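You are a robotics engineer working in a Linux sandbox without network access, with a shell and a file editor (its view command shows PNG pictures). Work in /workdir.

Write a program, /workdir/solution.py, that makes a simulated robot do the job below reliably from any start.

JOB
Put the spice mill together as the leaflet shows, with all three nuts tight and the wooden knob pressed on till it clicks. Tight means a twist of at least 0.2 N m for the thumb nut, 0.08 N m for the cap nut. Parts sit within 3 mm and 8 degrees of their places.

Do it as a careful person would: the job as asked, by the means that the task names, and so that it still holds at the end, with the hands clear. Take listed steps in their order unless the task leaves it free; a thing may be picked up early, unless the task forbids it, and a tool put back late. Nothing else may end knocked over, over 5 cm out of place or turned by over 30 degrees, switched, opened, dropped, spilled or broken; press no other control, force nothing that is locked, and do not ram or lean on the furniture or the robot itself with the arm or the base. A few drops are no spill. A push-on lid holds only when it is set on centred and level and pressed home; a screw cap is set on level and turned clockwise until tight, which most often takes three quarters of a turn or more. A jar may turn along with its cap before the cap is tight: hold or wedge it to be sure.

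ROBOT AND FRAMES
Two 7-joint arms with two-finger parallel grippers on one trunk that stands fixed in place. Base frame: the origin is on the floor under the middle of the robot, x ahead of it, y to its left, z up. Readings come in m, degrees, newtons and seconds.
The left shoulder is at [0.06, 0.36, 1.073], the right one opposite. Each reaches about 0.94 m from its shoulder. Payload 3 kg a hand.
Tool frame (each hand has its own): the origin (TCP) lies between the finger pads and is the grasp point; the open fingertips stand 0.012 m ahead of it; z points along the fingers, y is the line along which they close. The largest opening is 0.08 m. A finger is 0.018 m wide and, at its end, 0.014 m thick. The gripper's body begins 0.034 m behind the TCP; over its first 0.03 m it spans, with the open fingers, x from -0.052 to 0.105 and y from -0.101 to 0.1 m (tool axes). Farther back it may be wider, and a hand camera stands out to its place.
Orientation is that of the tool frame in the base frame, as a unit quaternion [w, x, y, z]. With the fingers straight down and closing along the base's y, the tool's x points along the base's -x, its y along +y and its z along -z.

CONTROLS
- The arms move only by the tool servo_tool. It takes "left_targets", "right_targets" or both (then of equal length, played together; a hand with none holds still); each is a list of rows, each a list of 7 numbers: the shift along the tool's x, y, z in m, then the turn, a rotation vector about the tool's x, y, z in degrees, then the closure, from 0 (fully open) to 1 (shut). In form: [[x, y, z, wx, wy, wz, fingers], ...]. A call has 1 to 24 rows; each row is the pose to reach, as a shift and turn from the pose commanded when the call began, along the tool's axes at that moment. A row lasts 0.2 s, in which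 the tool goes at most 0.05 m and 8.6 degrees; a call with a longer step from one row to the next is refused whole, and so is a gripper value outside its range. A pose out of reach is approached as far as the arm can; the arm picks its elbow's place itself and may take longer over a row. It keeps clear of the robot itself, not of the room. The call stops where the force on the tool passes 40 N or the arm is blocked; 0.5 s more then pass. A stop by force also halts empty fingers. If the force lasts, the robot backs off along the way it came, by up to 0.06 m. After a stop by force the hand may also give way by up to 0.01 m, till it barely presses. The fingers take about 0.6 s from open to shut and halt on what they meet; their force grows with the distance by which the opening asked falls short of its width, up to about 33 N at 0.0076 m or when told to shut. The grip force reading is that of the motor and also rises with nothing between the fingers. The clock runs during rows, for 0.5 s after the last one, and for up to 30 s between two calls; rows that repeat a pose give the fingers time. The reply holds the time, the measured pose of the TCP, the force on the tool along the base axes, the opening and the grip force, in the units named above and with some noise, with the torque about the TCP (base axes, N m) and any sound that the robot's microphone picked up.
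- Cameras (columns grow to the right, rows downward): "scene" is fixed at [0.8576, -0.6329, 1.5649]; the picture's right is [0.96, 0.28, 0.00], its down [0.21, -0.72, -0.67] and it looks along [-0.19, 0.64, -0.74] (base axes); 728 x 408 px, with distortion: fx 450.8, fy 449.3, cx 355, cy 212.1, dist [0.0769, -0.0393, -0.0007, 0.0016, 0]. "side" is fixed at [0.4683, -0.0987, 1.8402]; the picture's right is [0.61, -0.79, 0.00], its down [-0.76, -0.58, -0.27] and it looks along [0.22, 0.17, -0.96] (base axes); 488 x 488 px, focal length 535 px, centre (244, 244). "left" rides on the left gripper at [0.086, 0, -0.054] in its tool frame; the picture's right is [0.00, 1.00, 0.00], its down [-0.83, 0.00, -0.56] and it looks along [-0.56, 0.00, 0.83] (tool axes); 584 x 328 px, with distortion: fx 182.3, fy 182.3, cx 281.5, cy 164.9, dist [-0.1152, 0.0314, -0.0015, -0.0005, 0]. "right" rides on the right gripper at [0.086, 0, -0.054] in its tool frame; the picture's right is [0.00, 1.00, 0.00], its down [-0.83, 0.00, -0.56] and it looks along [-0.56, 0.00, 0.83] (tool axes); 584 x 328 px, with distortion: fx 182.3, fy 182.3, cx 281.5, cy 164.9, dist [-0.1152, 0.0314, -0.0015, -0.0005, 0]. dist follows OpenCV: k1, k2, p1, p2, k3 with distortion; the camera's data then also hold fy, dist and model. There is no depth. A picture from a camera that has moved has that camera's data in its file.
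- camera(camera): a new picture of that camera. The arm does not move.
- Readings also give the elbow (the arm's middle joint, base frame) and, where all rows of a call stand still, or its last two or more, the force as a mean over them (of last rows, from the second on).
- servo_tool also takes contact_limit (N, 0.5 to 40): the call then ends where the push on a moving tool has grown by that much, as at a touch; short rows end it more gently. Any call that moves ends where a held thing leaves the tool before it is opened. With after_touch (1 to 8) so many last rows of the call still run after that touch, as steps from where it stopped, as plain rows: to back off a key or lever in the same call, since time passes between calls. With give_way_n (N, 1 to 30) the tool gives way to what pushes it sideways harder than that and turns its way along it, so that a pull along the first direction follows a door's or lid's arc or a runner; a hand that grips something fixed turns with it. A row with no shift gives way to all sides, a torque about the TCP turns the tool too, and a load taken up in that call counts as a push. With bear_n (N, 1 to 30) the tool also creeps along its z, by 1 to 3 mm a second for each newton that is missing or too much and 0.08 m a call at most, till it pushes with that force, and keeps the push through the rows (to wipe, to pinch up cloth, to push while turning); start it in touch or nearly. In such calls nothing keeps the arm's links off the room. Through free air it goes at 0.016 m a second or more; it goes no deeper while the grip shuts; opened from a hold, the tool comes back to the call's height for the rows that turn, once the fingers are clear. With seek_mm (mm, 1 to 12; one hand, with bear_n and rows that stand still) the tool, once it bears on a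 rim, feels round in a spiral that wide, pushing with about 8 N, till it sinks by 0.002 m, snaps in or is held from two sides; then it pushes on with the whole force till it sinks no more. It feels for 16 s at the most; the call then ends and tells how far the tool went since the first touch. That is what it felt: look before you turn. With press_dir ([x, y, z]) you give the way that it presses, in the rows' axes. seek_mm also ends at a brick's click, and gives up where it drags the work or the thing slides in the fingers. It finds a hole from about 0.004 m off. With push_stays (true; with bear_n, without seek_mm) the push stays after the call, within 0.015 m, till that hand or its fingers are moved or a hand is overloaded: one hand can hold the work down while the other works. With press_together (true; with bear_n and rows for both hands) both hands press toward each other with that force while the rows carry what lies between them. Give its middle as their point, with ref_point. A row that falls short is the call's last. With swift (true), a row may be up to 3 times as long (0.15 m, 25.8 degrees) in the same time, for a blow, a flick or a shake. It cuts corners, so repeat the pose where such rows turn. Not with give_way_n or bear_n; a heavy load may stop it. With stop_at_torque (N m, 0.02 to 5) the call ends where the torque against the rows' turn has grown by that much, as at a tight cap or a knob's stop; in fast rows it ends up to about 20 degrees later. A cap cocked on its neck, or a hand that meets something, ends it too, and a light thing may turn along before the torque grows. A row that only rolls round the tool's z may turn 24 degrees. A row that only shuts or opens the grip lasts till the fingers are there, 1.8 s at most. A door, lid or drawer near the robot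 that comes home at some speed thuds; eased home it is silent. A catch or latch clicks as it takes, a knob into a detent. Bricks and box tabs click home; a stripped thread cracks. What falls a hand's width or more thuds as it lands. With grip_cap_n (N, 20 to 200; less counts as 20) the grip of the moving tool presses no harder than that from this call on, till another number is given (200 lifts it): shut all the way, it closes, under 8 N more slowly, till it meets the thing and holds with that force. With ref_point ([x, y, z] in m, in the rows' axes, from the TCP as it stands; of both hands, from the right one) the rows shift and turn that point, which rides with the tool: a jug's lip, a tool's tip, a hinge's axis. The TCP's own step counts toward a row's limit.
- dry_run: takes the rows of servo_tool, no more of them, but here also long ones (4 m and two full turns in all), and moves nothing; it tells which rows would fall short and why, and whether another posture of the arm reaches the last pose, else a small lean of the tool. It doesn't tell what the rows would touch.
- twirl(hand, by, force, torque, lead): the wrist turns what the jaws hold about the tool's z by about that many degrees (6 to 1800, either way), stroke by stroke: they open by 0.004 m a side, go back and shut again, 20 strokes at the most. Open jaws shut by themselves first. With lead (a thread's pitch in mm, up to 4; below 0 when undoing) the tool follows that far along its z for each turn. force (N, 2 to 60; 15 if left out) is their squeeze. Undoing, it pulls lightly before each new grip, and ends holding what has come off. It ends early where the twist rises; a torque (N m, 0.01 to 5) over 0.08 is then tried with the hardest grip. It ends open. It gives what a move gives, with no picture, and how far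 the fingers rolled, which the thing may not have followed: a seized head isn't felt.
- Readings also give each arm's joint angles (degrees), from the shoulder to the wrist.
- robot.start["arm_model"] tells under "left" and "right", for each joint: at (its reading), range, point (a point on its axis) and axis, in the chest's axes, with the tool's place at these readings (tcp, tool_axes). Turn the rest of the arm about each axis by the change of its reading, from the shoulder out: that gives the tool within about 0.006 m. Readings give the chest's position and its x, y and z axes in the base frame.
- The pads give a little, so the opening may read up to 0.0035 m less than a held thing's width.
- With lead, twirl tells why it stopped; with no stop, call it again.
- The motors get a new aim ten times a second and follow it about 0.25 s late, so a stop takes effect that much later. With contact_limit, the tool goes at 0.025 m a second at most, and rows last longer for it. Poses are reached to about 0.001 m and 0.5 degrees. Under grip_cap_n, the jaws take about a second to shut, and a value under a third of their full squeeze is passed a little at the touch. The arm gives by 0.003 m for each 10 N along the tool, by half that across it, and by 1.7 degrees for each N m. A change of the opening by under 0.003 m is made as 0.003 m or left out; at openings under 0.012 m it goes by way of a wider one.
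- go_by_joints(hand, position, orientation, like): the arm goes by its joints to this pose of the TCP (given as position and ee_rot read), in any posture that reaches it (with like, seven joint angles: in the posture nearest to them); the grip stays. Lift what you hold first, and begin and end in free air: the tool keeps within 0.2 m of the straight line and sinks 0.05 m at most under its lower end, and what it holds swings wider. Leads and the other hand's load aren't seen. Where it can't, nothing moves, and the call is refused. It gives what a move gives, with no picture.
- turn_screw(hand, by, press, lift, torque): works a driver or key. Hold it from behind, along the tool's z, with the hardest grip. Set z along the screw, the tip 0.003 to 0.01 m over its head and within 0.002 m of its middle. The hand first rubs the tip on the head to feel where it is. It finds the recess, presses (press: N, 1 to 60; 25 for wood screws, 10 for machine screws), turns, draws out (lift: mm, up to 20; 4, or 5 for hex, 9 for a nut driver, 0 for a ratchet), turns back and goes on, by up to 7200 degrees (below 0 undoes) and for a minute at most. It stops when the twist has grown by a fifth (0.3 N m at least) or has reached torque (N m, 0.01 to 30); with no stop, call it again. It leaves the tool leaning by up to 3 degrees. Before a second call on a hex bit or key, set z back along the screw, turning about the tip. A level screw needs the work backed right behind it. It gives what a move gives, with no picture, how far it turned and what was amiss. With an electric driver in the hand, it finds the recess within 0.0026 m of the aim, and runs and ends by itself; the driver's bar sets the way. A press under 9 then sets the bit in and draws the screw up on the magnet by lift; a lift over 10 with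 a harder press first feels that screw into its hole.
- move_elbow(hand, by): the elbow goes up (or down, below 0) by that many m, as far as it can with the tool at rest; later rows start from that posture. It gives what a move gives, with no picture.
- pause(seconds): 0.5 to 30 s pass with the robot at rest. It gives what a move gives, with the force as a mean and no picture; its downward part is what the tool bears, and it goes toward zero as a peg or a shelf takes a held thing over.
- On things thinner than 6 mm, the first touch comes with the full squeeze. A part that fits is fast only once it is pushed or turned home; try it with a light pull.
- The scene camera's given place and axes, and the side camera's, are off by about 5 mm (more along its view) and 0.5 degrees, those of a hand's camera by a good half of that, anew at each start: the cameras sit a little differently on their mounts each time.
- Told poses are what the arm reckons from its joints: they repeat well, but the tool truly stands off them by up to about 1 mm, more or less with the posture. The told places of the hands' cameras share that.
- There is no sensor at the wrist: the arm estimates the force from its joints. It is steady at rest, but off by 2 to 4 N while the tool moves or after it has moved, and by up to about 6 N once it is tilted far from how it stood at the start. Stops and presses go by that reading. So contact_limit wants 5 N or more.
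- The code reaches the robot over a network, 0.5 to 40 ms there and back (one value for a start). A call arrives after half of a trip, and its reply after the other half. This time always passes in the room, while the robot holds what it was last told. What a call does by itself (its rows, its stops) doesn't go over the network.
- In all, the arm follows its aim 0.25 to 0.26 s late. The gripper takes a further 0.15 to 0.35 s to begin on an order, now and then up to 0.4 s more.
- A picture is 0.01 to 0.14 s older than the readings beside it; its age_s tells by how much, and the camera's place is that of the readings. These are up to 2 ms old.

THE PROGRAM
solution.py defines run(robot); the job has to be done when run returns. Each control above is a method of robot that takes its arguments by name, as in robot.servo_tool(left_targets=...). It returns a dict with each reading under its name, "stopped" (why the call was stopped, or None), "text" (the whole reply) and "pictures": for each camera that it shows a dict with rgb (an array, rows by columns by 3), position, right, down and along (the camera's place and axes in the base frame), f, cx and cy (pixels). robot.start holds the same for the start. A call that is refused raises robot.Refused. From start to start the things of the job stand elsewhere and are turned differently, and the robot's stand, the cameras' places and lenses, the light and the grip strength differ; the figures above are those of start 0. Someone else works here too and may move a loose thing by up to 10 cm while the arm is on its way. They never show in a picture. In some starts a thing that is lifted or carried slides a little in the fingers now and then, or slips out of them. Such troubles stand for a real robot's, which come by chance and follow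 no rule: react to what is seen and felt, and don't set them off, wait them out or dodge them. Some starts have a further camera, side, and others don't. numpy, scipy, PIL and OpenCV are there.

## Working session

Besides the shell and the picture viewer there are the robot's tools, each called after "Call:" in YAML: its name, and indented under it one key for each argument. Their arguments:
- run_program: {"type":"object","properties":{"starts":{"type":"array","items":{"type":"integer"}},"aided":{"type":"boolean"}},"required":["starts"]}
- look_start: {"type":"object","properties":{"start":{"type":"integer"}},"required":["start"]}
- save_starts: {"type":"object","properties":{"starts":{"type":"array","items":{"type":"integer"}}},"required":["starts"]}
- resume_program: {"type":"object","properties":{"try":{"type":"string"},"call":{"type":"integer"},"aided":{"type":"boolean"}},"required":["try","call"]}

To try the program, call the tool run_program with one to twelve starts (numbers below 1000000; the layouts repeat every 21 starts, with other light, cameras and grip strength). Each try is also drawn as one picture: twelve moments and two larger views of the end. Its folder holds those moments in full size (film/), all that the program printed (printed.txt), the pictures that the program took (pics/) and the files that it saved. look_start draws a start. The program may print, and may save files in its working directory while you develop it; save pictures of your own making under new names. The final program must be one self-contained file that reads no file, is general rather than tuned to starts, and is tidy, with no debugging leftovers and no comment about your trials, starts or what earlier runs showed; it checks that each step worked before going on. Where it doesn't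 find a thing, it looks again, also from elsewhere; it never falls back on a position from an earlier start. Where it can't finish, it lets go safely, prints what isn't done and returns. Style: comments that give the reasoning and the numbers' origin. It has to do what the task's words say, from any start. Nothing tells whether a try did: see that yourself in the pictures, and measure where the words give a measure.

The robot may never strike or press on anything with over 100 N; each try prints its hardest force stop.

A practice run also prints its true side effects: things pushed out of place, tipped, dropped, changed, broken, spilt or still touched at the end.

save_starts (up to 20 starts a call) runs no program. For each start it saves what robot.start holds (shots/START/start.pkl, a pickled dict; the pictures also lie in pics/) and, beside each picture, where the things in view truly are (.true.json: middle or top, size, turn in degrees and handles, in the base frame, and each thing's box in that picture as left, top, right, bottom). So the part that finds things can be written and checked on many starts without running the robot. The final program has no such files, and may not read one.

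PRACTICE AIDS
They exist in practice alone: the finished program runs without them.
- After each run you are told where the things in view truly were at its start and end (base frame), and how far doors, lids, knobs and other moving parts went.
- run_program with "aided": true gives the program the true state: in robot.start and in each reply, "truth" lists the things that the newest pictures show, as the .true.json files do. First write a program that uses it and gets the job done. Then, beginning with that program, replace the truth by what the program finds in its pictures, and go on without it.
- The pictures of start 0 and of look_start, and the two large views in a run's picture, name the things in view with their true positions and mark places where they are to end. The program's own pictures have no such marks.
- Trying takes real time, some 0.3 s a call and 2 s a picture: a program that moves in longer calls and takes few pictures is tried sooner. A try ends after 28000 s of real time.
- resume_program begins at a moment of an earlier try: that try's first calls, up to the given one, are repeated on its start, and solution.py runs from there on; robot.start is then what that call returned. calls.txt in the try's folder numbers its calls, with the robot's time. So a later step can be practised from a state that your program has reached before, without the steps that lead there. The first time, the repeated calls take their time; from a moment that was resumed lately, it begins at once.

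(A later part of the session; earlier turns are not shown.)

```bash
cd /workdir && cat src/i_hands.py
```

```text
class Hands(Eyes):
    """Taking parts up and setting them down."""

    def takes(self, part, holds, *ignoring):
        return grips(self.arms, part, part.pose, self.cloud(part, *ignoring), holds)

    def choices(self, part, *ignoring):
        """In how many ways part can be grasped, with the parts in ignoring taken away."""
        holds = [*part.holds, *part.spare_holds, *fallen_holds(part, part.pose)]
        return sum(len(costs) for costs in self.takes(part, holds, *ignoring).values())

    def feasible(self, options, pose):
        """The first of the plans in options, for a part at pose, that the arm's joints allow."""
        for plan in options[:40:4]:
            if all(plan.arm.posture(place @ plan.grip) is not None for place in (pose, plan.goal)):
                return plan
        return None

    def free_places(self, part, keep_clear, place, yaws):
        """Where part, standing as place says and turned by one of yaws, can be set down 5 mm or more from all else.
        For spots 50 mm apart, the roomiest and nearest first, a list of poses with the cost of their lack of room."""
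        spots = np.array([(x, y, TABLE) for x in range(630, 820, 15) for y in range(-320, 401, 15)], float)
        spots = spots[self.ground.find_simplex(spots[:, :2]) >= 0]
        vacant = np.ones(CELLS.shape[:2], np.uint8)
        vacant[cells_of(np.vstack([self.cloud(part), keep_clear]))] = 0
        free, skin = cv2.distanceTransform(vacant, cv2.DIST_L2, 5) * CELL, place(part.shape.skin[::3])
        gaps = np.transpose([free[cells_of(spots[:, None] + skin @ turn(Z, yaw).T)].min(1) for yaw in yaws])
        merit = np.minimum(gaps.max(1), 50) - 0.05 * np.linalg.norm(spots - part.pose.p, axis=1)
        chosen = []
        for index in np.argsort(-merit):
            if gaps[index].max() > 5 and all(flat(spots[index] - spots[other]) > 50 for other in chosen):
                chosen.append(index)
        return [[(max(20 - free, 0) / 3, Pose.upright(spots[index], yaw) @ place) for yaw, free in zip(yaws, gaps[index]) if free > 5]
                for index in chosen]

    def staging(self, part, keep_clear, seat, way):
        """A plan that stands part on a free spot, if seat is given on one from which it can be brought there."""
        cloud, takes = self.cloud(part), self.takes(part, [*part.holds, *part.spare_holds])
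        centred = Pose(-(part.shape.low + part.shape.high) / 2 * [1, 1, 0])
        yaws = part.pose.yaw + np.arange(0, part.period if part.period > 90 else 1, 20)
        for places in self.free_places(part, keep_clear, centred, yaws) if takes and part.shape is not SHAFT else ():
            options = []
            for lack, goal in places:
                first = plans(part, takes, goal, cloud)
                if first:
                    second = plans(part, grips(self.arms, part, goal, cloud, part.holds), seat, cloud, way) if seat else []
                    if second or not seat:
                        options.append((lack + first[0].cost + (second[0].cost if seat else 0), first, second, goal))
            for _, first, second, goal in sorted(options, key=lambda option: option[0])[:3]:
                plan = self.feasible(first, part.pose)
                if plan and (not seat or self.feasible(second, goal)):
                    return plan
        return None

    def turnings(self, part, pose, cloud):
        """The turns about the line of a pinch that take a fallen part from pose to one of its rests, the best first:
        a cost, the rest, the arm, the hold, and how the part stands when it is let go."""
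        found = []
        for ((arm, hold), costs), rest in itertools.product(grips(self.arms, part, pose, cloud, fallen_holds(part, pose)).items(), part.rests):
            ups = np.array([rest.R[2] @ turn(Z, spin) * sign for spin in range(0, 360, part.period) for sign in (1, -1)[:1 + part.reversible]])
            nearness, tilt = max(((ups @ hold.tool.R @ pointing(0, tilt)[2]).max(), tilt) for tilt in range(-30, 53, 2))
            amiss = np.degrees(np.arccos(min(nearness, 1)))
            place = Pose(R=pointing(0, tilt)) @ hold.tool.inverse()
            place = place.shifted(-place(part.shape.middle) * [1, 1, 0] - Z * place(part.shape.points)[:, 2].min())
            # Where the fingers would meet the table first, the part is let go a few millimetres over it.
            lift = max(0, 2 - headroom((place @ hold.tool).shifted(Z * TABLE), hand_boxes(hold.width)))
            if amiss < (35 if rest.lean > 12 else 21) and lift < 9:
                cost = costs[0] + 20 * ((rest.lean > 12) + (rest.lean > 135)) + rest.lean / 8 + amiss / 3 + lift
                cost += 15 * (amiss > 3 and not topples(part.shape, place.R[2], ups[np.argmax(ups @ place.R[2])]))
                found.append((cost, rest, arm, hold, place.shifted(Z * lift)))
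        return sorted(found, key=lambda turning: turning[0])

    def righting(self, part, keep_clear):
        """A plan that turns a fallen part toward upright. The hand tilts through 82 degrees at most, so what lies upside
        down is first laid on its side, and that in such a place and way that the next hold can be taken."""
        def promising(plan, rest):
            lying = Pose.upright([*plan.goal(part.shape.middle)[:2], TABLE], bearing(plan.goal.R[:, 2]) - bearing(rest.R[:, 2])) @ rest
            if part.shape is SHAFT:
                return plans(part, grips(self.arms, part, lying, cloud, fallen_holds(part, lying)), self.case.pose @ part.seat, cloud)
            return (rest.lean < 12 or grips(self.arms, part, lying, cloud, part.holds)
                    or any(after.lean < 12 for _, after, *_ in self.turnings(part, lying, cloud)))

        cloud, options = self.cloud(part), {}
        for cost, rest, arm, hold, place in self.turnings(part, part.pose, cloud)[:6]:
            for rank, places in enumerate(self.free_places(part, keep_clear, place, range(0, 360, 30))[:6]):
                for lack, goal in places:
                    plan = Plan(cost + rank / 2 + lack + effort(arm, goal @ hold.tool, hold.width + 6, cloud), arm, hold.tool, hold.width, goal)
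                    outcome = rest, rank, round(bearing(goal.R[:, 2]) / 30) % 12
                    if plan.cost < (options[outcome].cost if outcome in options else np.inf):
                        options[outcome] = plan
        options = [(plan, rest) for (rest, *_), plan in sorted(options.items(), key=lambda option: option[1].cost)[:60]]
        hopeful = (plan for plan, rest in options if promising(plan, rest) and self.feasible([plan], part.pose))
        return next(hopeful, None) or self.feasible([plan for plan, rest in options if rest.lean < part.pose.lean - 20], part.pose)

    def pick(self, part, plan):
        """Grasp part as plan says and lift it. False if it stands elsewhere than was thought, so that it needs a new plan."""
        arm, thought = plan.arm, part.pose
        arm.fingers(opening_for(plan.width))
        taking, placing = part.pose @ plan.grip, plan.goal @ plan.grip
        way = approach(part.pose, taking)
        self.travel(arm, taking.shifted(way * 48), taking, placing.shifted(Z * part.entry), placing)
        self.confirm(arm, part, 8)
        if flat(part.pose.p - thought.p) > 4 or part.pose.angle_to(thought) > 8:
            return False
        for height in (22, 0):
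            if not arm.move((part.pose @ plan.grip).shifted(way * height), step=5, contact_limit=7):
                raise Mishap(f"the fingers did not get down to the {part.name}")
            self.confirm(arm, part, 1.5)
        arm.settle(part.pose @ plan.grip)
        arm.fingers(0)
        self.note("grasped", arm, plan.width)
        if arm.width < 1.5 or abs(arm.width - plan.width) > (5 if part.tipped else 2.5):
            raise Mishap(f"the fingers did not get the {part.name}")
        if not self.over_seat(part):
            part.taken_from = part.pose
        # The pads have drawn the part to their middle.
        held = arm.pose.inverse() @ part.pose
        arm.load, arm.held, arm.girth = part, held.shifted(Y * (plan.grip.inverse().p[1] - held.p[1])), arm.width
        part.pose, part.astray = None, False
        if not arm.move(arm.pose.shifted(Z * 25), step=5, contact_limit=10):
            raise Mishap(f"the {part.name} was held up or lost")
        return True

    def lower(self, arm, tool, beyond=2.5):
        """Go down to tool until something bears the part; returns how far over tool that was."""
        for _ in range(4):
            before = arm.pose.p[2]
            arm.move(tool.shifted(-Z * beyond), step=4, contact_limit=6)
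            if arm.lost or arm.short:
                raise Mishap(f"the {arm.load.name} was lost, or the arm fell short")
            # The force reading wanders by a few newtons, so a stop counts only if the hand then gets no farther.
            if arm.pose.p[2] < tool.p[2] + 1 or arm.pose.p[2] > before - 0.6:
                break
        return arm.pose.p[2] - tool.p[2]

    def release(self, arm, way=Z, by=50):
        """Open the jaws a little and draw the hand away."""
        part, arm.load = arm.load, None
        part.pose = arm.pose @ arm.held
        arm.fingers(arm.width + 6)
        if not arm.withdraw(way * by):
            raise Mishap(f"the hand caught on something as it left the {part.name}")

    def set_down(self, arm, goal):
        """Let the held part go on the table, at goal."""
        part, tool = arm.load, goal @ arm.held.inverse()
        self.travel(arm, tool.shifted(Z * 30), tool)
        self.lower(arm, tool, 1.0)
        self.release(arm)
        part.pose = part.pose.shifted(Z * (goal.p[2] - part.pose.p[2]))

    def set_aside(self, part, keep_clear, seat=None, way=Z):
        """Move part to a free spot, away from the points of keep_clear. If it has fallen over, turn it toward upright.
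        False if no hand can do so."""
        for _ in range(4):
            tipped = part.tipped
            plan = self.staging(part, keep_clear, seat, way) or (self.righting(part, keep_clear) if tipped else None)
            self.note("plan", part, plan)
            if plan is None:
                break
            if self.pick(part, plan):
                self.set_down(plan.arm, plan.goal)
                if tipped:
                    self.examine(part, part.pose(part.shape.middle))
                else:
                    part.pose = Pose.upright(part.pose.p, part.pose.yaw)
                return True
        return False

    def make_room(self, part, keep_clear):
        """Set aside the one or two neighbours that keep the hand from part most; False if that does no good."""
        neighbours = sorted(self.movable(part), key=lambda other: flat(other.pose.p - part.pose.p))[:4]
        around = np.vstack([keep_clear, *(part.pose(part.shape.skin[::5]) + heading(way) * 45 for way in range(0, 360, 45))])
        now = self.choices(part)
        for count in (1, 2):
            gains = {group: self.choices(part, *group) for group in itertools.combinations(neighbours, count)}
            for group in sorted(gains, key=gains.get, reverse=True):
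                if gains[group] > 1.2 * now and all(self.set_aside(other, around) for other in group):
                    return True
        return False

    def in_way(self, swept, *but):
        """The loose parts that stand within 4 mm of the points of swept."""
        tree = cKDTree(swept)
        return [part for part in self.movable(*but) if tree.query(part.pose(part.shape.skin), distance_upper_bound=4)[0].min() < 4]

    def clear_way(self, swept, *but):
        """Set aside the loose parts that are in the way of the points of swept."""
        for _ in range(10):
            blocking = self.in_way(swept, *but)
            if not blocking:
                return
            if not any(self.set_aside(part, swept) for part in blocking) and not self.make_room(blocking[0], swept):
                break
        raise Mishap(f"the {blocking[0].name} stands in the way")

    def open_way(self, part, options, swept, way=Z):
        """Choose how to slide part over the points of swept, and clear the way for it and for the hand. An option is a cost,
        an arm, the jaws' opening and the tool's poses; to set parts aside for the hand counts as 10 more."""
        def cost(option, cloud):
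            extra, arm, opening, poses = option
            return extra + max(effort(arm, pose, opening, cloud, way) for pose in poses)

        everything, fixed = self.cloud(part), self.cloud(part, *self.movable())
        best = min(options, key=lambda option: min(cost(option, everything), cost(option, fixed) + 10))
        self.note("way", part, best[1].name, best[2], cost(best, everything), cost(best, fixed))
        if cost(best, fixed) == np.inf:
            raise Mishap(f"the {part.name} is out of reach")
        _, arm, opening, poses = best
        self.clear_way(np.vstack([swept, *(hand_points(pose, opening) for pose in poses)]), part)
        return arm, opening, part.pose.inverse() @ poses[0]

    def dragging(self, part, shift, seat, fixed):
        """The merit of sliding part by shift, among the points of fixed and the loose parts."""
        skin, axis, pose = part.pose(part.shape.walls[::3]), part.pose.R[:, 2], part.pose.shifted(shift)
        swept, tree = [skin + shift * share for share in np.linspace(0, 1.1, 12)], cKDTree(fixed)
        start, *gaps = (tree.query(points)[0].min() for points in swept)
        if min(gaps) < min(start, 6) - 1:
            return -np.inf
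        # It should come to be graspable, best of all straight for its seat, or else nearer and into the open.
        takes, middle = grips(self.arms, part, pose.shifted(-5 * unit(shift)), fixed, [*part.holds, *fallen_holds(part, pose)]), pose(part.shape.middle)
        gain = 60 * bool(takes) + max([0, *(40 - 2 * plan.cost for plan in plans(part, takes, seat, fixed))]) + 0.3 * min(gaps[-1], 90)
        loss = 0.5 * max(min(flat(middle - arm.shoulder) for arm in self.arms) - 760, 0) + 100 * (self.ground.find_simplex(middle[:2]) < 0)
        # Dragged along its axis, a fallen part doesn't roll from under the fingertips, and one that stands on edge topples.
        loss += 0.2 * flat(shift) + 0.7 * abs(shift @ np.cross(Z, axis)) + 0.1 * shift @ axis
        return gain - loss - 25 * len(self.in_way(np.vstack(swept), part))

    def drag(self, part, seat):
        """Slide a part that no hand can grasp to a better place, with the shut fingertips pressed on its top.
        They rub more than the table does, need little room and, pointing outward, reach far."""
        skin, fixed = part.pose(part.shape.walls), self.cloud(part, *self.movable())
        top = skin[np.argmax(skin[:, 2] - np.hypot(*(skin - part.pose(part.shape.middle))[:, :2].T))]
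        touches = [on_edge(top, pointing(toward, tilt)) for toward in range(0, 360, 20) for tilt in (15, 35, 50, 60)]
        touches = [(arm, touch) for touch in touches if gap(touch.shifted(Z * 5), hand_boxes(0), skin) > 1
                   for arm in self.arms if effort(arm, touch, 0, fixed) < np.inf]
        shifts = [heading(bearing(part.pose.R[:, 2]) + way) * by for way in range(0, 360, 20) for by in (25, 45, 70, 100, 140) if touches]
        merits = np.array([self.dragging(part, shift, seat, fixed) for shift in shifts])
        for shift in (shifts[index] for index in np.argsort(-merits)[:15] if merits[index] > -np.inf):
            options = [(0, arm, 0, [touch.shifted(shift * share) for share in (0, 0.5, 1)]) for arm, touch in touches]
            if any(all(effort(arm, pose, 0, fixed) < np.inf for pose in poses) for _, arm, _, poses in options):
                break
        else:
            raise Mishap(f"no hand can get at the {part.name}")
        arm, _, touch = self.open_way(part, options, np.vstack([skin + shift * share for share in np.linspace(0, 1.1, 12)]))
        arm.fingers(0)
        self.travel(arm, (part.pose @ touch).shifted(Z * 45), part.pose @ touch, (part.pose @ touch).shifted(shift))
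        if arm.look().shows(skin).mean() > 0.35:  # shut fingers that are tilted far hide a small part
            self.confirm(arm, part, 8)
        touch = part.pose @ touch
        if not arm.move(touch.shifted(Z * 4), step=5, contact_limit=7):
            raise Mishap(f"the fingertips did not get down to the {part.name}")
        # The arm gives by 2 to 3 mm for each 10 N, which is about what it should press with.
        arm.move(touch.shifted(-Z * 2.5), touch.shifted(shift - Z * 2.5), step=4, contact_limit=22)
        self.note("drag", arm, part, shift, arm.pose.p - touch.p)
        part.pose = part.pose.shifted((arm.pose.p - touch.p) * [1, 1, 0])
        arm.withdraw(Z * 47)
        # It may have lagged behind the fingertips, or rolled on.
        self.examine(part, part.pose(part.shape.middle))

    def stir(self):
        """What has a missing part's colour but fits none of its rests most likely leans on a neighbour.
        Push it into the open with the shut fingertips, a little above its middle and to 20 mm past it."""
        glimpses, self.glimpses = [glimpse for glimpse in self.glimpses if glimpse[1].pose is None], []
        if not glimpses or self.ground is None:
            return
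        _, part, pose = max(glimpses, key=lambda glimpse: glimpse[0])
        spot, skin, cloud = pose(part.shape.middle), pose(part.shape.skin[::3]), self.cloud(part)
        tree, options = cKDTree(cloud), []
        for way in map(heading, range(0, 360, 30)):
            back = ((spot - skin) @ way).max()
            crowded = max(25 - min(tree.query(skin + way * (back + by))[0].min() for by in (10, 30)), 0) / 2
            for arm, toward, tilt, up in itertools.product(self.arms, range(0, 360, 45), (5, 35), (7, 15)):
                poses = [on_edge(spot + Z * up + way * by, pointing(toward, tilt)) for by in (-back - 35, -back, 0, 20)]
                cost = crowded + up / 2 + 20 * (self.ground.find_simplex((spot + way * (back + 50))[:2]) < 0)
                cost += effort(arm, poses[0], 0, np.vstack([cloud, skin, skin + Z * 15]))
                if cost < np.inf:
                    options.append((cost + max(effort(arm, tool, 0, cloud) for tool in poses[1:]), arm, poses[0], poses[-1]))
        cost, arm, start, end = min(options, key=lambda option: option[0], default=[np.inf] * 4)
        self.note("stir", part, spot, cost, *([] if cost == np.inf else [arm, start, end.p - start.p]))
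        if cost < np.inf:
            arm.fingers(0)
            self.travel(arm, start.shifted(Z * 45), start, end)
            if arm.move(start, step=5, contact_limit=7):
                arm.move(end, step=4, contact_limit=12)
            self.note("stirred", arm, arm.pose.p - end.p)
            arm.withdraw(Z * 45)

    def fetch(self, part, seat, way=Z, keep_clear=np.zeros((0, 3))):
        """Get part into a hand, held so that it can go to seat; returns the plan."""
        for _ in range(12):
            if part.pose is None:
                raise Mishap(f"the {part.name} was not found")
            # The shaft can't stand by itself, so if it has fallen it goes straight from the table to its seat.
            takes = self.takes(part, fallen_holds(part, part.pose) if part.shape is SHAFT and part.tipped else [] if part.tipped else part.holds)
            plan = self.feasible(plans(part, takes, seat, self.cloud(part), way), part.pose)
            self.note("plan", part, plan)
            if plan:
                if self.pick(part, plan):
                    return plan
            elif not self.set_aside(part, keep_clear, seat, way) and not self.make_room(part, keep_clear):
                if self.over_seat(part) or part.shape is SHAFT and not part.tipped:
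                    break
                self.drag(part, seat)
        raise Mishap(f"the {part.name} could not be taken")
```

```bash
cd /workdir && cat src/j_job.py
```

```text
def spiral(step, rings):
    """Offsets round a point, nearest first."""
    return [heading(360 * (k + 0.5 * ring) / (6 * ring)) * step * ring for ring in range(1, rings + 1) for k in range(6 * ring)]


class Job(Hands):
    """The steps of the leaflet."""

    def draw_case(self):
        """Nuts are turned by the upright left hand, which reaches 795 mm from its shoulder. While a stud stands farther off,
        slide the case nearer by the wall beside the drawer's slot: pulled higher up, it would tip."""
        def reach(shift):
            hovers = self.case.pose([[STUDS[0], 0, 216], [STUDS[1], 0, 216], [0, 0, 248]])
            return max(stretch(self.arms[0].shoulder, Pose(point + shift, pointing(0))) for point in hovers)

        for _ in range(3):
            if reach(0) < 714:
                return
            case, fixed = self.case.pose, cKDTree(self.cloud(self.case, *self.movable()))
            plate, out = case(CASE.skin[CASE.skin[:, 2] < 30]), -case.R[:, 1]
            shifts = (heading(way) * by for by in range(6, 130, 3) for way in (160, 170, 150, 180, 190, 200))
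            shift = next((shift for shift in shifts if reach(shift) < 709 and fixed.query(plate + shift)[0].min() > 5), None)
            if shift is None:
                break
            # At these tilts the fingers get so far into the slot, under its upper edge.
            pinch = [case @ Pose([x, depth - 52, 30.7], pointing(90, tilt)) for x in (-45.4, 45.4) for tilt, depth in ((55, 8), (50, 6))]
            options = [(0, arm, 56, [tool, tool.shifted(shift), tool.shifted(shift + out * 30)]) for arm in self.arms for tool in pinch]
            arm, _, grip = self.open_way(self.case, options, np.vstack([plate + shift * share for share in (0.3, 0.6, 1, 1.3)]), out)
            self.note("draw", arm, shift, 0, grip)
            arm.fingers(56)
            self.travel(arm, (case @ grip).shifted(out * 45 + Z * 20), case @ grip, (case @ grip).shifted(shift + out * 45))
            self.see_case(arm.look())
            grip = self.case.pose @ grip
            if arm.move(grip.shifted(out * 30), grip, step=5, contact_limit=7):
                # The case takes 14 N or more to slide, and lags by the arm's give. A slight lift takes some weight off it.
                arm.fingers(0)
                if arm.move(grip.shifted(Z * 1.5), step=1, contact_limit=15):
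                    arm.move(grip.shifted(shift + 5 * unit(shift) + Z * 1.5), step=2, contact_limit=33)
                arm.fingers(56)
                self.note("drawn", arm, shift, arm.pose.p - grip.p)
                self.move_case(self.case.pose.shifted((arm.pose.p - grip.p) * [1, 1, 0] - 2 * unit(shift)))
            arm.withdraw(out * 30)
            arm.withdraw(out * 15 + Z * 20)
            self.see_case(self.overlook(arm, 60), 12)
        if reach(0) >= 714:
            raise Mishap("the case stands too far off")

    def gauge(self, arm, level):
        """Find how far the shaft has slid down in the fingers, which pictures show poorly: stand it on the point level."""
        tool = Pose(level, (arm.pose @ arm.held).R) @ arm.held.inverse()
        above = tool.shifted(Z * 45)
        arm.move(arm.pose.shifted(Z * (above.p[2] - arm.pose.p[2])), above, step=5, contact_limit=10)
        slid = self.lower(arm, tool)
        self.note("gauge", arm, slid)
        arm.held = arm.pose.inverse() @ (arm.pose @ arm.held).shifted(-Z * slid)
        arm.move(arm.pose.shifted(Z * 30))

    def feel_in(self, arm, goal, level=None):
        """Lower the held part to goal. Where it catches, try again a little to the side or, if it is keyed, turned.
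        With level, a flat place near by, first make sure that it has not just slid in the fingers."""
        part = arm.load
        tool = goal.shifted(Z * part.short) @ arm.held.inverse()
        lift = 13 if part.shape is KNOB else 2  # the crank's end springs back up
        rings = 5 if part.taken_from.lean > 12 else 3  # a shaft that was taken from the table may lean in the fingers
        over, lowest, trials = part.entry + 2 - part.short - lift, np.inf, [(np.zeros(3), 0)]
        for _ in range(100):
            offset, spin = trials.pop(0)
            aim = tool.turned(Z, spin, goal.p).shifted(offset)
            arm.settle(aim.shifted(Z * (over + lift)), 0.5)
            over = self.lower(arm, aim)
            self.note("insert", arm, part, over + part.short, offset, spin)
            if part.shape is KNOB and offset.any() and over < -1.7:
                break  # the crank doesn't hold it back: it has gone down beside the pin
            if over < 0.6 * (part.ledge - part.short):
                return
            if level is not None:
                self.gauge(arm, level)
                return self.feel_in(arm, goal)
            if over < lowest - 3:
                # The fits leave half a millimetre all round, which steps of 0.9 mm can't miss.
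                keyed = part.shape in (CONE, CRANK) and over + part.short < part.ledge + 6
                lowest, trials = over, [(offset, spin + by) for by in (10, -10, 20, -20, 30) if keyed] + [(offset + by, spin) for by in spiral(0.9, rings)]
            arm.move(arm.pose.shifted(Z * lift))
            if not trials:
                break
        raise Mishap(f"the {part.name} does not go onto its place")

    def mount(self, part):
        """Bring part down the shaft, a stud or the crank's pin to its seat."""
        if part.seated:
            return
        goal = self.case.pose @ self.seat_of(part)
        if part.shape is CRANK:
            goal = min((goal.turned(Z, spin) for spin in (0, -60, 60)), key=lambda goal: self.fence(goal)[0])
        plan = self.fetch(part, goal.shifted(Z * part.short))
        arm = plan.arm
        tool = plan.goal @ arm.held.inverse()
        hover = tool.shifted(Z * (part.entry + 8 - part.short))
        self.travel(arm, hover.shifted(Z * 16), tool)
        arm.move(hover, step=5, contact_limit=7)
        self.sight(arm)
        # Of all the turns at which the part fits, take the nearest to how it is held.
        seat = self.case.pose @ self.seat_of(part)
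        spin = (arm.pose @ arm.held).yaw - seat.yaw
        self.feel_in(arm, seat.turned(Z, spin - wrap(spin, 60 if part.shape is CRANK else part.period)),
                     self.case.pose([0, -41, 84]) if part.shape is SHAFT else None)
        self.release(arm)
        self.inspect(arm, part, expected=True)
        if not part.seated:
            raise Mishap(f"the {part.name} is not down on its place")
        if part.shape is CONE:
            self.parts["shaft"].pose = Pose.upright(self.parts["shaft"].pose.p, part.pose.yaw)

    def slide_in(self, drawer):
        """Slide the drawer most of the way into its slot."""
        def tool(across, out, up, tip=0):
            return self.case.pose @ drawer.seat.shifted([across, -out, up]).turned(X, tip) @ arm.held.inverse()

        if drawer.seated:
            return
        case = self.case.pose
        lane = np.vstack([(case @ drawer.seat.shifted(-Y * out))(DRAWER.skin) for out in (120, 92, 52)])
        self.clear_way(lane, drawer)
        arm = self.fetch(drawer, case @ drawer.seat.shifted(-Y * 14), -case.R[:, 1], lane).arm
        self.travel(arm, tool(0, 90, 12), tool(0, 90, 0), tool(0, 0, 0))
        self.sight(arm)
        # The slot is hardly 1.5 mm higher than the drawer, so its far end, tipped down by a degree, rides in on the base plate.
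        for across, up in ((0, 0), (0.9, 0), (-0.9, 0), (0, -1), (0, 1), (1.8, 0), (-1.8, 0), (1, -1), (-1, -1), (1, 1), (-1, 1), (0, 2), (0, -2)):
            arm.settle(tool(across, 86, up + 0.8, -1), 0.5)
            entered = arm.move(tool(across, 72, up + 0.8, -1), step=2.5, contact_limit=6)
            self.note("slide", arm, drawer, entered, across, up)
            if arm.lost:
                raise Mishap("the drawer was lost")
            # The fingers stand 10 mm ahead of the drawer's front panel, so they let go 14 mm out.
            for _ in range(3 * entered):
                if arm.move(tool(across, 14, up + 0.2), step=4, contact_limit=7):
                    break
            self.note("slid", arm, drawer, (self.case.pose @ drawer.seat).inverse()((arm.pose @ arm.held).p))
            if flat(arm.pose.p - tool(across, 14, 0).p) < 20:
                drawer.seated = True
                return self.release(arm, -case.R[:, 1], 40)
        arm.move(tool(0, 90, 2), step=4, contact_limit=10)
        raise Mishap("the drawer does not go into its slot")

    def push_home(self, drawer):
        """Push the drawer's front panel, on both sides of its knob, until the case stops it."""
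        into, touch = self.case.pose.R[:, 1], drawer.seat @ Pose([0, -25.5, 36], pointing(90, 45))
        arm = min(self.arms, key=lambda arm: strain(arm, self.case.pose @ touch) + 5 * (arm not in self.working))
        arm.fingers(36)
        self.travel(arm, (self.case.pose @ touch).shifted(-into * 50), self.case.pose @ touch)
        self.see_case(arm.look())
        home = self.case.pose @ touch
        for _ in range(3):
            arm.move(home.shifted(into * 3), step=3, contact_limit=6)
            out = (home.p - arm.pose.p) @ into
            self.note("pushed", arm, drawer, out)
            arm.move(arm.pose.shifted(-into * 8))
            if out < 1.5:
                break
        drawer.pose = (self.case.pose @ drawer.seat).shifted(-into * max(out, 0))
        arm.withdraw(-into * 20)
        if out > 2.5:
            raise Mishap("the drawer is not home")

    def over_nut(self, nut, toward, alone=True):
        """Bring the upright left hand's open fingers round nut, with the camera toward that bearing."""
        arm = self.arms[0]
        arm.fingers(36)
        tool = Pose(nut.pose([0, 0, 17]), pointing(toward))
        (self.travel if alone else self.go)(arm, tool.shifted(Z * 43), tool)
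        self.see_case(arm.look())
        self.confirm(arm, nut, 2.5)
        tool = Pose(nut.pose([0, 0, 17]), tool.R)
        if not arm.move(tool, step=5, contact_limit=7):
            raise Mishap(f"the fingers did not get round the {nut.name}")
        arm.settle(tool, 0.4)
        return arm

    def run_down(self, arm, nut, least, stroke):
        """Turn nut down its thread, 6 turns of 1 mm, until the twist has twice in a row passed least (N m)."""
        upright, stops, begun = arm.pose.R, 0, nut.turned
        while stops < 2 or nut.turned < 1800:
            if stops > 3 or nut.turned > max(begun, 2160) + 2400:
                raise Mishap(f"the {nut.name} does not come tight")
            # A third more than least is asked, and a tenth more if the grip or the crank's hexagon won't bear that.
            # While the nut runs freely a light squeeze does, which drags the mill about less.
            arm.reply = self.robot.twirl(hand=arm.name, by=float(np.clip(2050 - nut.turned, 90, stroke)), lead=1.0,
                                         force=15 if nut.turned < 2000 else 60, torque=least * (1.35 if nut.turned < 3300 else 1.1))
            self.note("twirl", arm, nut.turned)
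            stops = stops + 1 if "torque asked" in str(arm.reply["stopped"]) else 0
            nut.turned += max(arm.reply.get("fingers rolled", 0), 10)
            nut.pose = Pose([*nut.pose.p[:2], TABLE + nut.seat.p[2] + max(6 - nut.turned / 360, 0)])
            arm.move(Pose(nut.pose([0, 0, 17]), upright), contact_limit=10)
        arm.withdraw(Z * 45)

    def tighten_thumb_nut(self, nut):
        self.run_down(self.over_nut(nut, bearing(nut.pose.p - self.arms[0].shoulder) + 130), nut, 0.2, 900)

    def fence(self, crank):
        """The cost and the pose of the right hand round the end of a crank at that pose. Its wrist bends best
        at 45 degrees to the line from its shoulder, and up to 24 degrees off the crank its fingertips clear the bar."""
        shoulder = self.arms[1].shoulder
        poses = {skew: Pose.upright(crank([85, 0, -2]), crank.yaw + skew) @ Pose(X * 5, pointing(0, -55)) for skew in range(-24, 25, 4)}
        return min(((abs(wrap(pose.yaw - bearing(shoulder - crank.p) - 45)) / 5 + abs(skew) / 10 + max(stretch(shoulder, pose) - 690, 0), pose)
                    for skew, pose in poses.items()), key=lambda option: option[0])

    def tighten_cap_nut(self, cap):
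        """The shaft would turn along with the cap nut, so the right hand has the crank's end between its fingers.
        It comes from the side and low: until the cap nut is down, that end hangs by up to 19 mm."""
        right, crank = self.arms[1], self.parts["crank"]
        right.fingers(70)
        self.find_crank(right)
        fence = self.fence(crank.pose)[1]
        out = heading(fence.yaw)
        self.travel(right, fence.shifted(out * 25 + Z * 40), fence)
        if not right.move(fence, step=5, contact_limit=7):
            raise Mishap("the fingers did not get round the crank")
        right.fingers(26)
        self.note("fenced", right)
        self.working = list(self.arms)
        # Strokes of a quarter turn keep the two hands' cameras apart.
        self.run_down(self.over_nut(cap, fence.yaw + 225, alone=False), cap, 0.08, 90)
        right.fingers(50)
        right.withdraw(out * 40)

    def aim(self, crank):
        """Carry the crank's end, by its pin or its knob, round until it points along the bridge, as on the leaflet."""
        def grasped(hold, by=0.0):
            return crank.pose.turned(Z, by) @ hold.tool

        knob = self.parts["knob"]
        self.find_crank(self.working[0])
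        by, cloud = wrap(self.case.pose.yaw - crank.pose.yaw), self.cloud(crank, knob)
        width, height = (25.8, 41) if knob.seated else (5.9, 27)
        holds = [hold for toward in ALL_ROUND for hold in pinches(width, (85, 0, height), (35, 25), [0], toward)]
        cost, arm, hold = min(((hold.cost + max(effort(arm, grasped(hold, angle), width + 16, cloud) for angle in (0, by / 2, by)), arm, hold)
                               for arm in self.arms for hold in holds), key=lambda option: option[0])
        self.note("aim", arm, by, cost)
        if cost == np.inf:
            raise Mishap("no hand can get at the crank")
        for tolerance in (1, 1.3, 2, 4):  # a degree is 1.5 mm at the knob
            arm.fingers(width + 16)
            self.travel(arm, grasped(hold).shifted(Z * 35), grasped(hold), grasped(hold, by))
            self.see_crank(self.see_case(arm.look()), 5)
            by = wrap(self.case.pose.yaw - crank.pose.yaw)
            self.note("aim", by)
            if abs(by) < tolerance:
                return
            if not arm.move(grasped(hold), step=5, contact_limit=7):
                raise Mishap("the fingers did not get round the crank's end")
            arm.fingers(0)
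            # The shaft lags by the 10 degrees of slack in the crank's hexagon; going past the mark and back lines it up too.
            stops = [0, by - 10, by + 10, by] if abs(by) > 6 else [0, by]
            arm.play([grasped(hold, angle) for a, b in zip(stops, stops[1:]) for angle in np.linspace(a, b, int(abs(b - a) / 3) + 2)[1:]], contact_limit=15)
            arm.settle(grasped(hold, by), 0.4)
            self.turn_crank(crank.pose.turned(Z, wrap(arm.winding(arm.pose) - arm.winding(grasped(hold)))))
            self.note("aimed", arm)
            arm.fingers(width + 16)
            arm.withdraw(Z * 35)
        raise Mishap("the crank does not stay where it is turned")

    def set_knob(self, knob):
        """Turn the crank to its place and put the knob on. The knob and its shadow hide the pin, so that is measured beforehand."""
        if knob.pose is not None and not self.over_seat(knob):
            self.aim(self.parts["crank"])
        self.arms[0].heard = self.arms[1].heard = ""
        self.mount(knob)

    def press(self, knob):
        """Press on the knob's top with the shut fingertips until it clicks; in a grip it would slide first."""
        crank, arm = self.parts["crank"], self.arms[1]
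        arm.fingers(0)
        self.find_crank(arm)
        # The tilted fingertips' lowest edge lies along the crank, because the knob's top leans out by 6 mm as the crank gives.
        touch, outward = on_edge(knob.pose([0, 0, 38]), pointing(crank.pose.yaw + 90, 25)), crank.pose.R[:, 0]
        self.travel(arm, touch.shifted(Z * 15), touch)
        arm.move(touch.shifted(Z * 2), step=5, contact_limit=7)
        way = [touch.shifted(outward * min(depth / 2, 6) - Z * depth) for depth in range(0, 34, 2)]
        for force in (22, 30, 34):
            if not any("snap" in each.heard for each in self.arms):
                arm.play(way, contact_limit=force)
                self.note("press", arm, arm.pose.p - touch.p)
                arm.move(way[6], touch.shifted(Z * 2), step=3)
        arm.withdraw(Z * 30)
        if not any("snap" in each.heard for each in self.arms):
            raise Mishap("the knob did not click")

    def let_go(self):
        """Put back what is held, take note of what was lost, and lift the open hands."""
        for arm in list(self.working):
            arm.reply = self.robot.pause(seconds=0.5)
            part = arm.load
            if part and not arm.lost:
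                if part.shape is SHAFT and part.taken_from.lean < 12:
                    self.travel(arm, part.taken_from.shifted(Z * 50) @ arm.held.inverse())
                    self.confirm(arm, self.parts["holder"], 8)
                    self.feel_in(arm, Pose(self.parts["holder"].pose([0, 0, 7]), part.taken_from.R), self.parts["holder"].pose([18, 0, 26]))
                    self.release(arm)
                else:
                    self.set_down(arm, part.taken_from)
                part.astray = True
                continue
            if part:
                arm.load, part.pose, part.astray = None, arm.pose @ arm.held, True
                if not self.over_seat(part):
                    part.pose = None
            arm.fingers(arm.width + 8)
            if arm.pose.p[2] < 1000:
                arm.withdraw(Z * 45)

    def attempt(self, step, *things):
        """Do a step. After a mishap, look the table over anew and try again."""
        self.arms[0].stalls = self.arms[1].stalls = 0
        for self.setbacks in range(8):
            try:
                if self.setbacks:
                    self.let_go()
                    self.stir()
                if self.setbacks or self.ground is None:
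                    self.survey()
                step(*things)
                return True
            except Exception as mishap:  # also a refused call, or a fit that a poor picture has left without edges
                self.note("mishap", mishap)
                print(f"setback: {mishap}")
        return False

    def steps(self):
        """What is to be done, in the leaflet's order: a description, a method and its arguments."""
        part = self.parts
        yield "bring the case within reach", self.draw_case
        yield "slide the drawer in", self.slide_in, part["drawer"]
        yield "push the drawer home", self.push_home, part["drawer"]
        for name in ("shaft", "cone", "ring", "hopper", "bridge", "bush", "thumb nut", "second thumb nut"):
            yield f"mount the {name}", self.mount, part[name]
        for name in ("second thumb nut", "thumb nut"):
            yield f"tighten the {name}", self.tighten_thumb_nut, part[name]
        for name in ("spacer", "crank", "cap nut"):
            yield f"mount the {name}", self.mount, part[name]
        yield "tighten the cap nut", self.tighten_cap_nut, part["cap nut"]
        yield "set the knob on", self.set_knob, part["knob"]
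        yield "press the knob home", self.press, part["knob"]
        yield "turn the crank along the bridge", self.aim, part["crank"]

    def finish(self):
        """Leave with empty hands, clear of the table."""
        for _ in range(3):
            try:
                self.let_go()
                return [self.park(arm) for arm in list(self.working)]
            except Exception as mishap:
                print(f"setback: {mishap}")


def run(robot):
    job = Job(robot)
    steps = list(job.steps())
    while steps and job.attempt(*steps[0][1:]):
        job.note("done", steps[0])
        steps.pop(0)
    job.finish()
    print("not done: " + "; ".join(step[0] for step in steps) if steps else "the spice mill is put together")
```

```bash
cd /workdir && cat src/g_bench.py src/d_arm.py
```

```text
class Mishap(Exception):
    """A step went wrong in a way that another attempt may put right."""


class Bench:
    """What stands on the table, and the arms' moves among it."""

    def __init__(self, robot):
        self.robot, self.parts = robot, make_parts()
        self.arms, self.case = [Arm(robot, "left"), Arm(robot, "right")], self.parts["case"]
        self.working = list(self.arms)  # the arms that are not parked

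    def standing(self, *but):
        return [part for part in self.parts.values() if part.pose is not None and part not in but]

    def loose(self, *but):
        return [part for part in self.standing(*but) if part.holds and not part.seated]

    def movable(self, *but):
        """The loose parts that can be set aside: the shaft can't stand by itself."""
        return self.loose(*but, self.parts["shaft"])

    def cloud(self, *but):
        """Points all over the things. One that was taken and is now astray may be anywhere, but most likely at its seat."""
        unseen = [part for part in self.parts.values() if part.pose is None and part.astray and part.taken_from and part not in but]
        return np.vstack([np.zeros((0, 3)), *(part.pose(part.shape.skin) for part in self.standing(*but)),
                          *((self.case.pose @ self.seat_of(part))(part.shape.skin) for part in unseen)])

    def hiding(self, part, within=np.inf):
        """The neighbours that may hide some of part."""
        return [(other.shape, other.pose) for other in self.standing(part) if within == np.inf or flat(other.pose.p - part.pose.p) < within]

    def seat_of(self, part):
        """Where part belongs, in the case's axes. Cone and crank are keyed to the shaft, and the knob goes with the crank."""
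        if part.shape is KNOB and self.parts["crank"].seated:
            return self.case.pose.inverse() @ self.parts["crank"].pose @ Pose([85, 0, 10])
        if part.shape in (CONE, CRANK) and self.parts["shaft"].seated:
            return part.seat.turned(Z, wrap(self.parts["shaft"].pose.yaw - self.case.pose.yaw, 60))
        return part.seat

    def over_seat(self, part):
        return part.entry > 0 and flat(part.pose.p - self.case.pose(self.seat_of(part).p)) < 10 and part.pose.p[2] > TABLE + 50

    def move_case(self, pose):
        """Take a new pose of the case; what is mounted on it goes along."""
        before, self.case.pose = self.case.pose, Pose.upright(pose.p, pose.yaw)
        for part in self.standing():
            if part.seated:
                part.pose = self.case.pose @ before.inverse() @ part.pose

    def clearance(self, arm, tool, cloud):
        """The least gap between the hand with its load, at tool, and the points of cloud. A loose part may have been
        moved meanwhile, so the table counts as 30 mm higher; the load may have slid down, so it counts as 15 mm longer."""
        cloud, boxes = cloud[cloud[:, 2] > tool.p[2] - 150], hand_boxes(arm.width)
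        least = min(headroom(tool, boxes) - 30, gap(tool, boxes, cloud), wrist_gap(arm, tool, cloud))
        if arm.load:
            shape, pose = arm.load.shape, tool @ arm.held
            least = min(least, pose(shape.points)[:, 2].min() - TABLE - 30, gap(pose, np.array([[shape.low - Z * 15, shape.high]]), cloud))
        return least

    def crossing(self, arm, start, goal, cloud):
        """start and goal, raised to the lowest level at which the way between them clears everything by 15 mm."""
        for level in range(int(min(start.p[2], goal.p[2])), 1120, 15):
            ends = [pose.shifted(Z * max(0, level - pose.p[2])) for pose in (start, goal)]
            if all(self.clearance(arm, tool, cloud) >= 15 for tool in arm.drawn_in(*ends)):
                break
        return ends

    def low_leg(self, arm, start, cloud):
        """What falls from over the mill's height bounces far, and may roll on. So a load goes up only at a free place beside the mill,
        midway between the table's front edge (x = 550) and the end of the hands' reach (940). These stations take it there."""
        def over(spot):
            return start.shifted((spot - here) * [1, 1, 0])

        def risk(spot):
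            crowded = max(55 - things.query(spot[:2])[0], 0)
            return abs(spot[0] - 745) + 2 * crowded + flat(spot - mill) / 2 + flat(spot - here) / 4 + 10 * strain(arm, over(spot))

        here, mill, things = (start @ arm.held)(arm.load.shape.middle), self.case.pose.p, cKDTree(cloud[:, :2])
        # The palm clears the case from 190 mm off its axis.
        spots = [mill + out * heading(np.copysign(way, here[1] - mill[1])) for out in (190, 225, 260) for way in (90, 105, 120, 135)]
        legs = [(risk(spot), self.crossing(arm, start, over(spot), cloud)) for spot in sorted([here, *spots], key=risk)[:4]]
        return min(legs, key=lambda leg: leg[0] + 2 * leg[1][1].p[2])[1]

    def route(self, arm, start, goal):
        """The stations from start to goal: up, across and down."""
        cloud, stations, mill = self.cloud(arm.load), [start], self.case.pose
        if arm.load and start.p[2] < goal.p[2] and flat(goal.p - mill.p) < 110 < flat(start.p - mill.p):
            stations += self.low_leg(arm, start, cloud)
        stations += [*self.crossing(arm, stations[-1], goal, cloud), goal]
        return [pose for before, pose in zip(stations, stations[1:]) if np.linalg.norm(pose.p - before.p) + pose.angle_to(before) > 0.5]

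    def aloft(self, arm, pose):
        """pose, raised to where a move by the joints clears the mill and the leaflet: it may sink by 50 mm and stray by 200."""
        pose = pose.shifted(Z * max(0, 1070 - pose.p[2]))
        while pose.p[0] > 760 or stretch(arm.shoulder, pose) > 690:
            pose = pose.shifted(-10 * heading(bearing(pose.p - arm.shoulder)))
        return pose

    def follow(self, arm, goal):
        """Take the route to goal; False if the arm fell short."""
        stations = self.route(arm, arm.pose, goal)
        arrived = arm.move(*stations)
        if arm.lost or stations and arm.reply["stopped"]:
            raise Mishap(f"the {arm.name} arm was held up on its way, or lost its load")
        return arrived

    def go(self, arm, goal, *then):
        """Bring the tool to goal, in a posture from which it can go on through then. Straight moves let
        the elbow wander and may wind the wrist up to its stops; a move by the joints puts that right.
        That move goes high, so with a load it is made only if there is no other way."""
        joints = arm.read("joint angles")
        wound = abs(joints[2]) > 60 or abs(joints[4]) > 110 or then and (abs(joints[2]) > 45 or abs(joints[4]) > 100 or joints[5] < 0)
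        if wound and not arm.load or not arm.can(*self.route(arm, arm.pose, goal), *then) or not self.follow(arm, goal):
            self.note("unwind", arm, joints)
            self.follow(arm, self.aloft(arm, arm.pose))
            if not arm.unwind(self.aloft(arm, goal)):
                arm.unwind(Pose([620, 200 * arm.side, 1100], goal.R))
            self.note("unwound", arm, arm.read("joint angles"))
            if not self.follow(arm, goal):
                arm.stalls += 1
                raise Mishap(f"the {arm.name} arm fell short")

    def travel(self, arm, goal, *then):
        """As go, with the other arm out of the way."""
        for other in [other for other in self.working if other is not arm]:
            self.park(other)
        self.working = [arm]
        self.go(arm, goal, *then)

    def park(self, arm):
        """Take the arm off the table, to its own side."""
        toward = np.clip(arm.winding(arm.pose) * arm.side, 70, 180) * arm.side
        self.go(arm, Pose([610, 430 * arm.side, 1090], pointing(toward)))
        self.working = [other for other in self.working if other is not arm]


def pointing(toward, tilt=0.0, roll=0.0):
    """The tool's axes with its camera side toward a bearing, and the fingers tilted from straight down that way."""
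    return turn(Z, toward) @ turn(Y, -tilt) @ np.diag([1.0, -1.0, -1.0]) @ turn(X, roll)


def stretch(shoulder, pose):
    """How far the wrist must be from the shoulder: it lies 207 mm behind the TCP and 88 mm off the tool's axis."""
    arm = pose.p - pose.R[:, 2] * 207 - shoulder
    along = arm @ pose.R[:, 2]
    return float(np.hypot(along, np.sqrt(max(arm @ arm - along ** 2, 0)) - 88))


class Arm:
    """One arm. Every move is planned from the measured pose, so errors don't add up."""

    def __init__(self, robot, name):
        self.robot, self.name, self.side = robot, name, 1 if name == "left" else -1
        self.shoulder = np.array([60.0, 360.0 * self.side, 1073.0])
        self.reply, self.mount = robot.start, Pose()
        self.model = robot.start["arm_model"][name]
        self.load, self.held, self.girth = None, None, 0.0  # the part in the fingers, its pose in the tool's axes, and its width
        self.closure, self.heard = float(np.clip(1 - self.width / 80, 0, 1)), ""
        self.stalls = 0  # how often it has run into its joints' stops during the step in hand

    def read(self, key):
        return self.reply[f"{self.name}_{key}"]

    @property
    def pose(self):
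        w, x, y, z = self.read("ee_rot")
        return Pose(np.array(self.read("position")) * 1000, Rotation.from_quat([x, y, z, w]).as_matrix())

    @property
    def width(self):
        return self.read("gripper_width") * 1000

    @property
    def lost(self):
        """Whether the load has left the jaws: they are shut (the hopper's wall reads 3 mm) or on something else."""
        return self.load is not None and (self.width < 1.5 or abs(self.width - self.girth) > max(3, 0.15 * self.girth))

    @property
    def short(self):
        """Whether the last move ended at a limit of the arm."""
        return any("out of reach" in key for key in self.reply)

    def rows(self, poses):
        here, rows, last = self.pose.inverse(), [], np.zeros(3)
        for step in (here @ pose for pose in poses):
            # Past half a turn the rotation vector has to grow on, not flip over.
            spin = Rotation.from_matrix(step.R).as_rotvec(degrees=True)
            last = min(spin, spin - 360 * unit(spin), key=lambda option: np.linalg.norm(option - last))
            rows.append([*map(float, step.p / 1000), *map(float, last), self.closure])
        return rows

    def servo(self, rows, **options):
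        self.reply = self.robot.servo_tool(**{f"{self.name}_targets": rows}, **options)
        self.closure = rows[-1][6]
        self.heard += str(self.reply.get("heard", ""))
        return not self.reply["stopped"] and not self.short

    def play(self, poses, **options):
        """Follow poses; False if the arm was stopped or fell short."""
        return all(self.servo(self.rows(poses[i:i + 24]), **options) for i in range(0, len(poses), 24))

    def winding(self, pose):
        """The bearing of the tool's x, counted so that the wrist's dead zone is never crossed."""
        middle = bearing(pose.p - self.shoulder) + 132 * self.side
        return middle + wrap(bearing(pose.R[:, 1]) + 90 - middle)

    def between(self, a, b, step=35.0, swing=7.0):
        """Poses from a to b, the TCP in a straight line and the wrist turning the way that it can."""
        spin = self.winding(b) - self.winding(a)
        unspun = b.turned(Z, -spin)
        count = int(max(1, np.ceil(np.linalg.norm(b.p - a.p) / step), np.ceil(np.hypot(spin, a.angle_to(unspun)) / swing)))
        return [a.toward(unspun, k / count).turned(Z, spin * k / count) for k in range(1, count + 1)]

    def drawn_in(self, a, b, step=25.0, swing=6.0):
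        """The poses between a and b, drawn in toward the shoulder where a turning wrist would be out of reach."""
        limit = max(705, stretch(self.shoulder, a), stretch(self.shoulder, b)) + 1
        poses = []
        for pose in self.between(a, b, step, swing):
            while stretch(self.shoulder, pose) > limit:
                pose = pose.shifted(-2 * heading(bearing(pose.p - self.shoulder)))
            poses.append(pose)
        return poses

    def move(self, *goals, step=25.0, **options):
        """Go through goals; False if the arm was stopped or fell short."""
        return all(self.play(self.drawn_in(self.pose, goal, step), **options) for goal in goals)

    def settle(self, goal, within=0.6):
        """Go to goal, and take up what the servo leaves over."""
        for _ in range(3):
            if np.linalg.norm(self.pose.p - goal.p) < within and self.pose.angle_to(goal) < 0.3:
                break
            if not self.move(goal, step=5, contact_limit=10):
                break

    def withdraw(self, by):
        """Draw the hand slowly out of a tight place. A finger that rubs on something is given three tries to get by."""
        goal = self.pose.shifted(by)
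        return any(self.move(goal, step=5, contact_limit=10) for _ in range(3))

    def can(self, *goals):
        """Whether the joints allow the way through goals from the posture that the arm has now."""
        stations = [self.pose, *goals]
        poses = [pose for a, b in zip(stations, goals) for pose in self.drawn_in(a, b, step=150, swing=30)]
        reply = self.robot.dry_run(**{f"{self.name}_targets": self.rows(poses[:24])})
        return not any("fall short" in key for key in reply)

    def tool_at(self, joints):
        """The tool's pose at these joint angles."""
        chain, model = Pose(Z * self.shoulder[2]), self.model
        for angle, at, point, axis in zip(joints, model["at"], np.array(model["point"]) * 1000, model["axis"]):
            chain = chain @ Pose().turned(unit(np.array(axis)), angle - at, point)
        return chain @ Pose(np.array(model["tcp"]) * 1000, Rotation.from_matrix(np.transpose(model["tool_axes"])).as_matrix())

    def posture(self, tool):
        """Joint angles that reach tool with the elbow up and the forearm little rolled, or None if there are none."""
        def misses(joints):
            miss = tool.inverse() @ self.tool_at(joints)
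            return [*miss.p, *(3 * Rotation.from_matrix(miss.R).as_rotvec(degrees=True)), joints[2] / 50, joints[4] / 100]

        out = bearing(tool.p - self.shoulder)
        low, high = np.transpose(self.model["range"]) + [[4], [-4]]
        first = np.clip([-out * self.side, 45, 0, 85, 0, 30, (self.winding(tool) - out) * self.side - 180], low + 1, high - 1)
        best = least_squares(misses, first, bounds=(low, high), ftol=1e-3)
        return best.x if np.linalg.norm(best.fun[:6]) < 1 else None

    def unwind(self, goal):
        """Go to goal by the joints, into a plain posture; False if the robot finds no way."""
        joints, (x, y, z, w) = self.posture(goal), Rotation.from_matrix(goal.R).as_quat()
        try:
            self.reply = self.robot.go_by_joints(hand=self.name, position=(goal.p / 1000).tolist(), orientation=[float(c) for c in (w, x, y, z)],
                                                 **({} if joints is None else {"like": joints.tolist()}))
        except self.robot.Refused:
            return False
        return True

    def fingers(self, width, **options):
        self.servo([[0.0] * 6 + [float(np.clip(1 - width / 80, 0, 1))]], **options)

    def look(self):
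        picture = self.robot.camera(camera=self.name)["pictures"][self.name]
        return View(picture, self.mount, self.pose, self.width)
```

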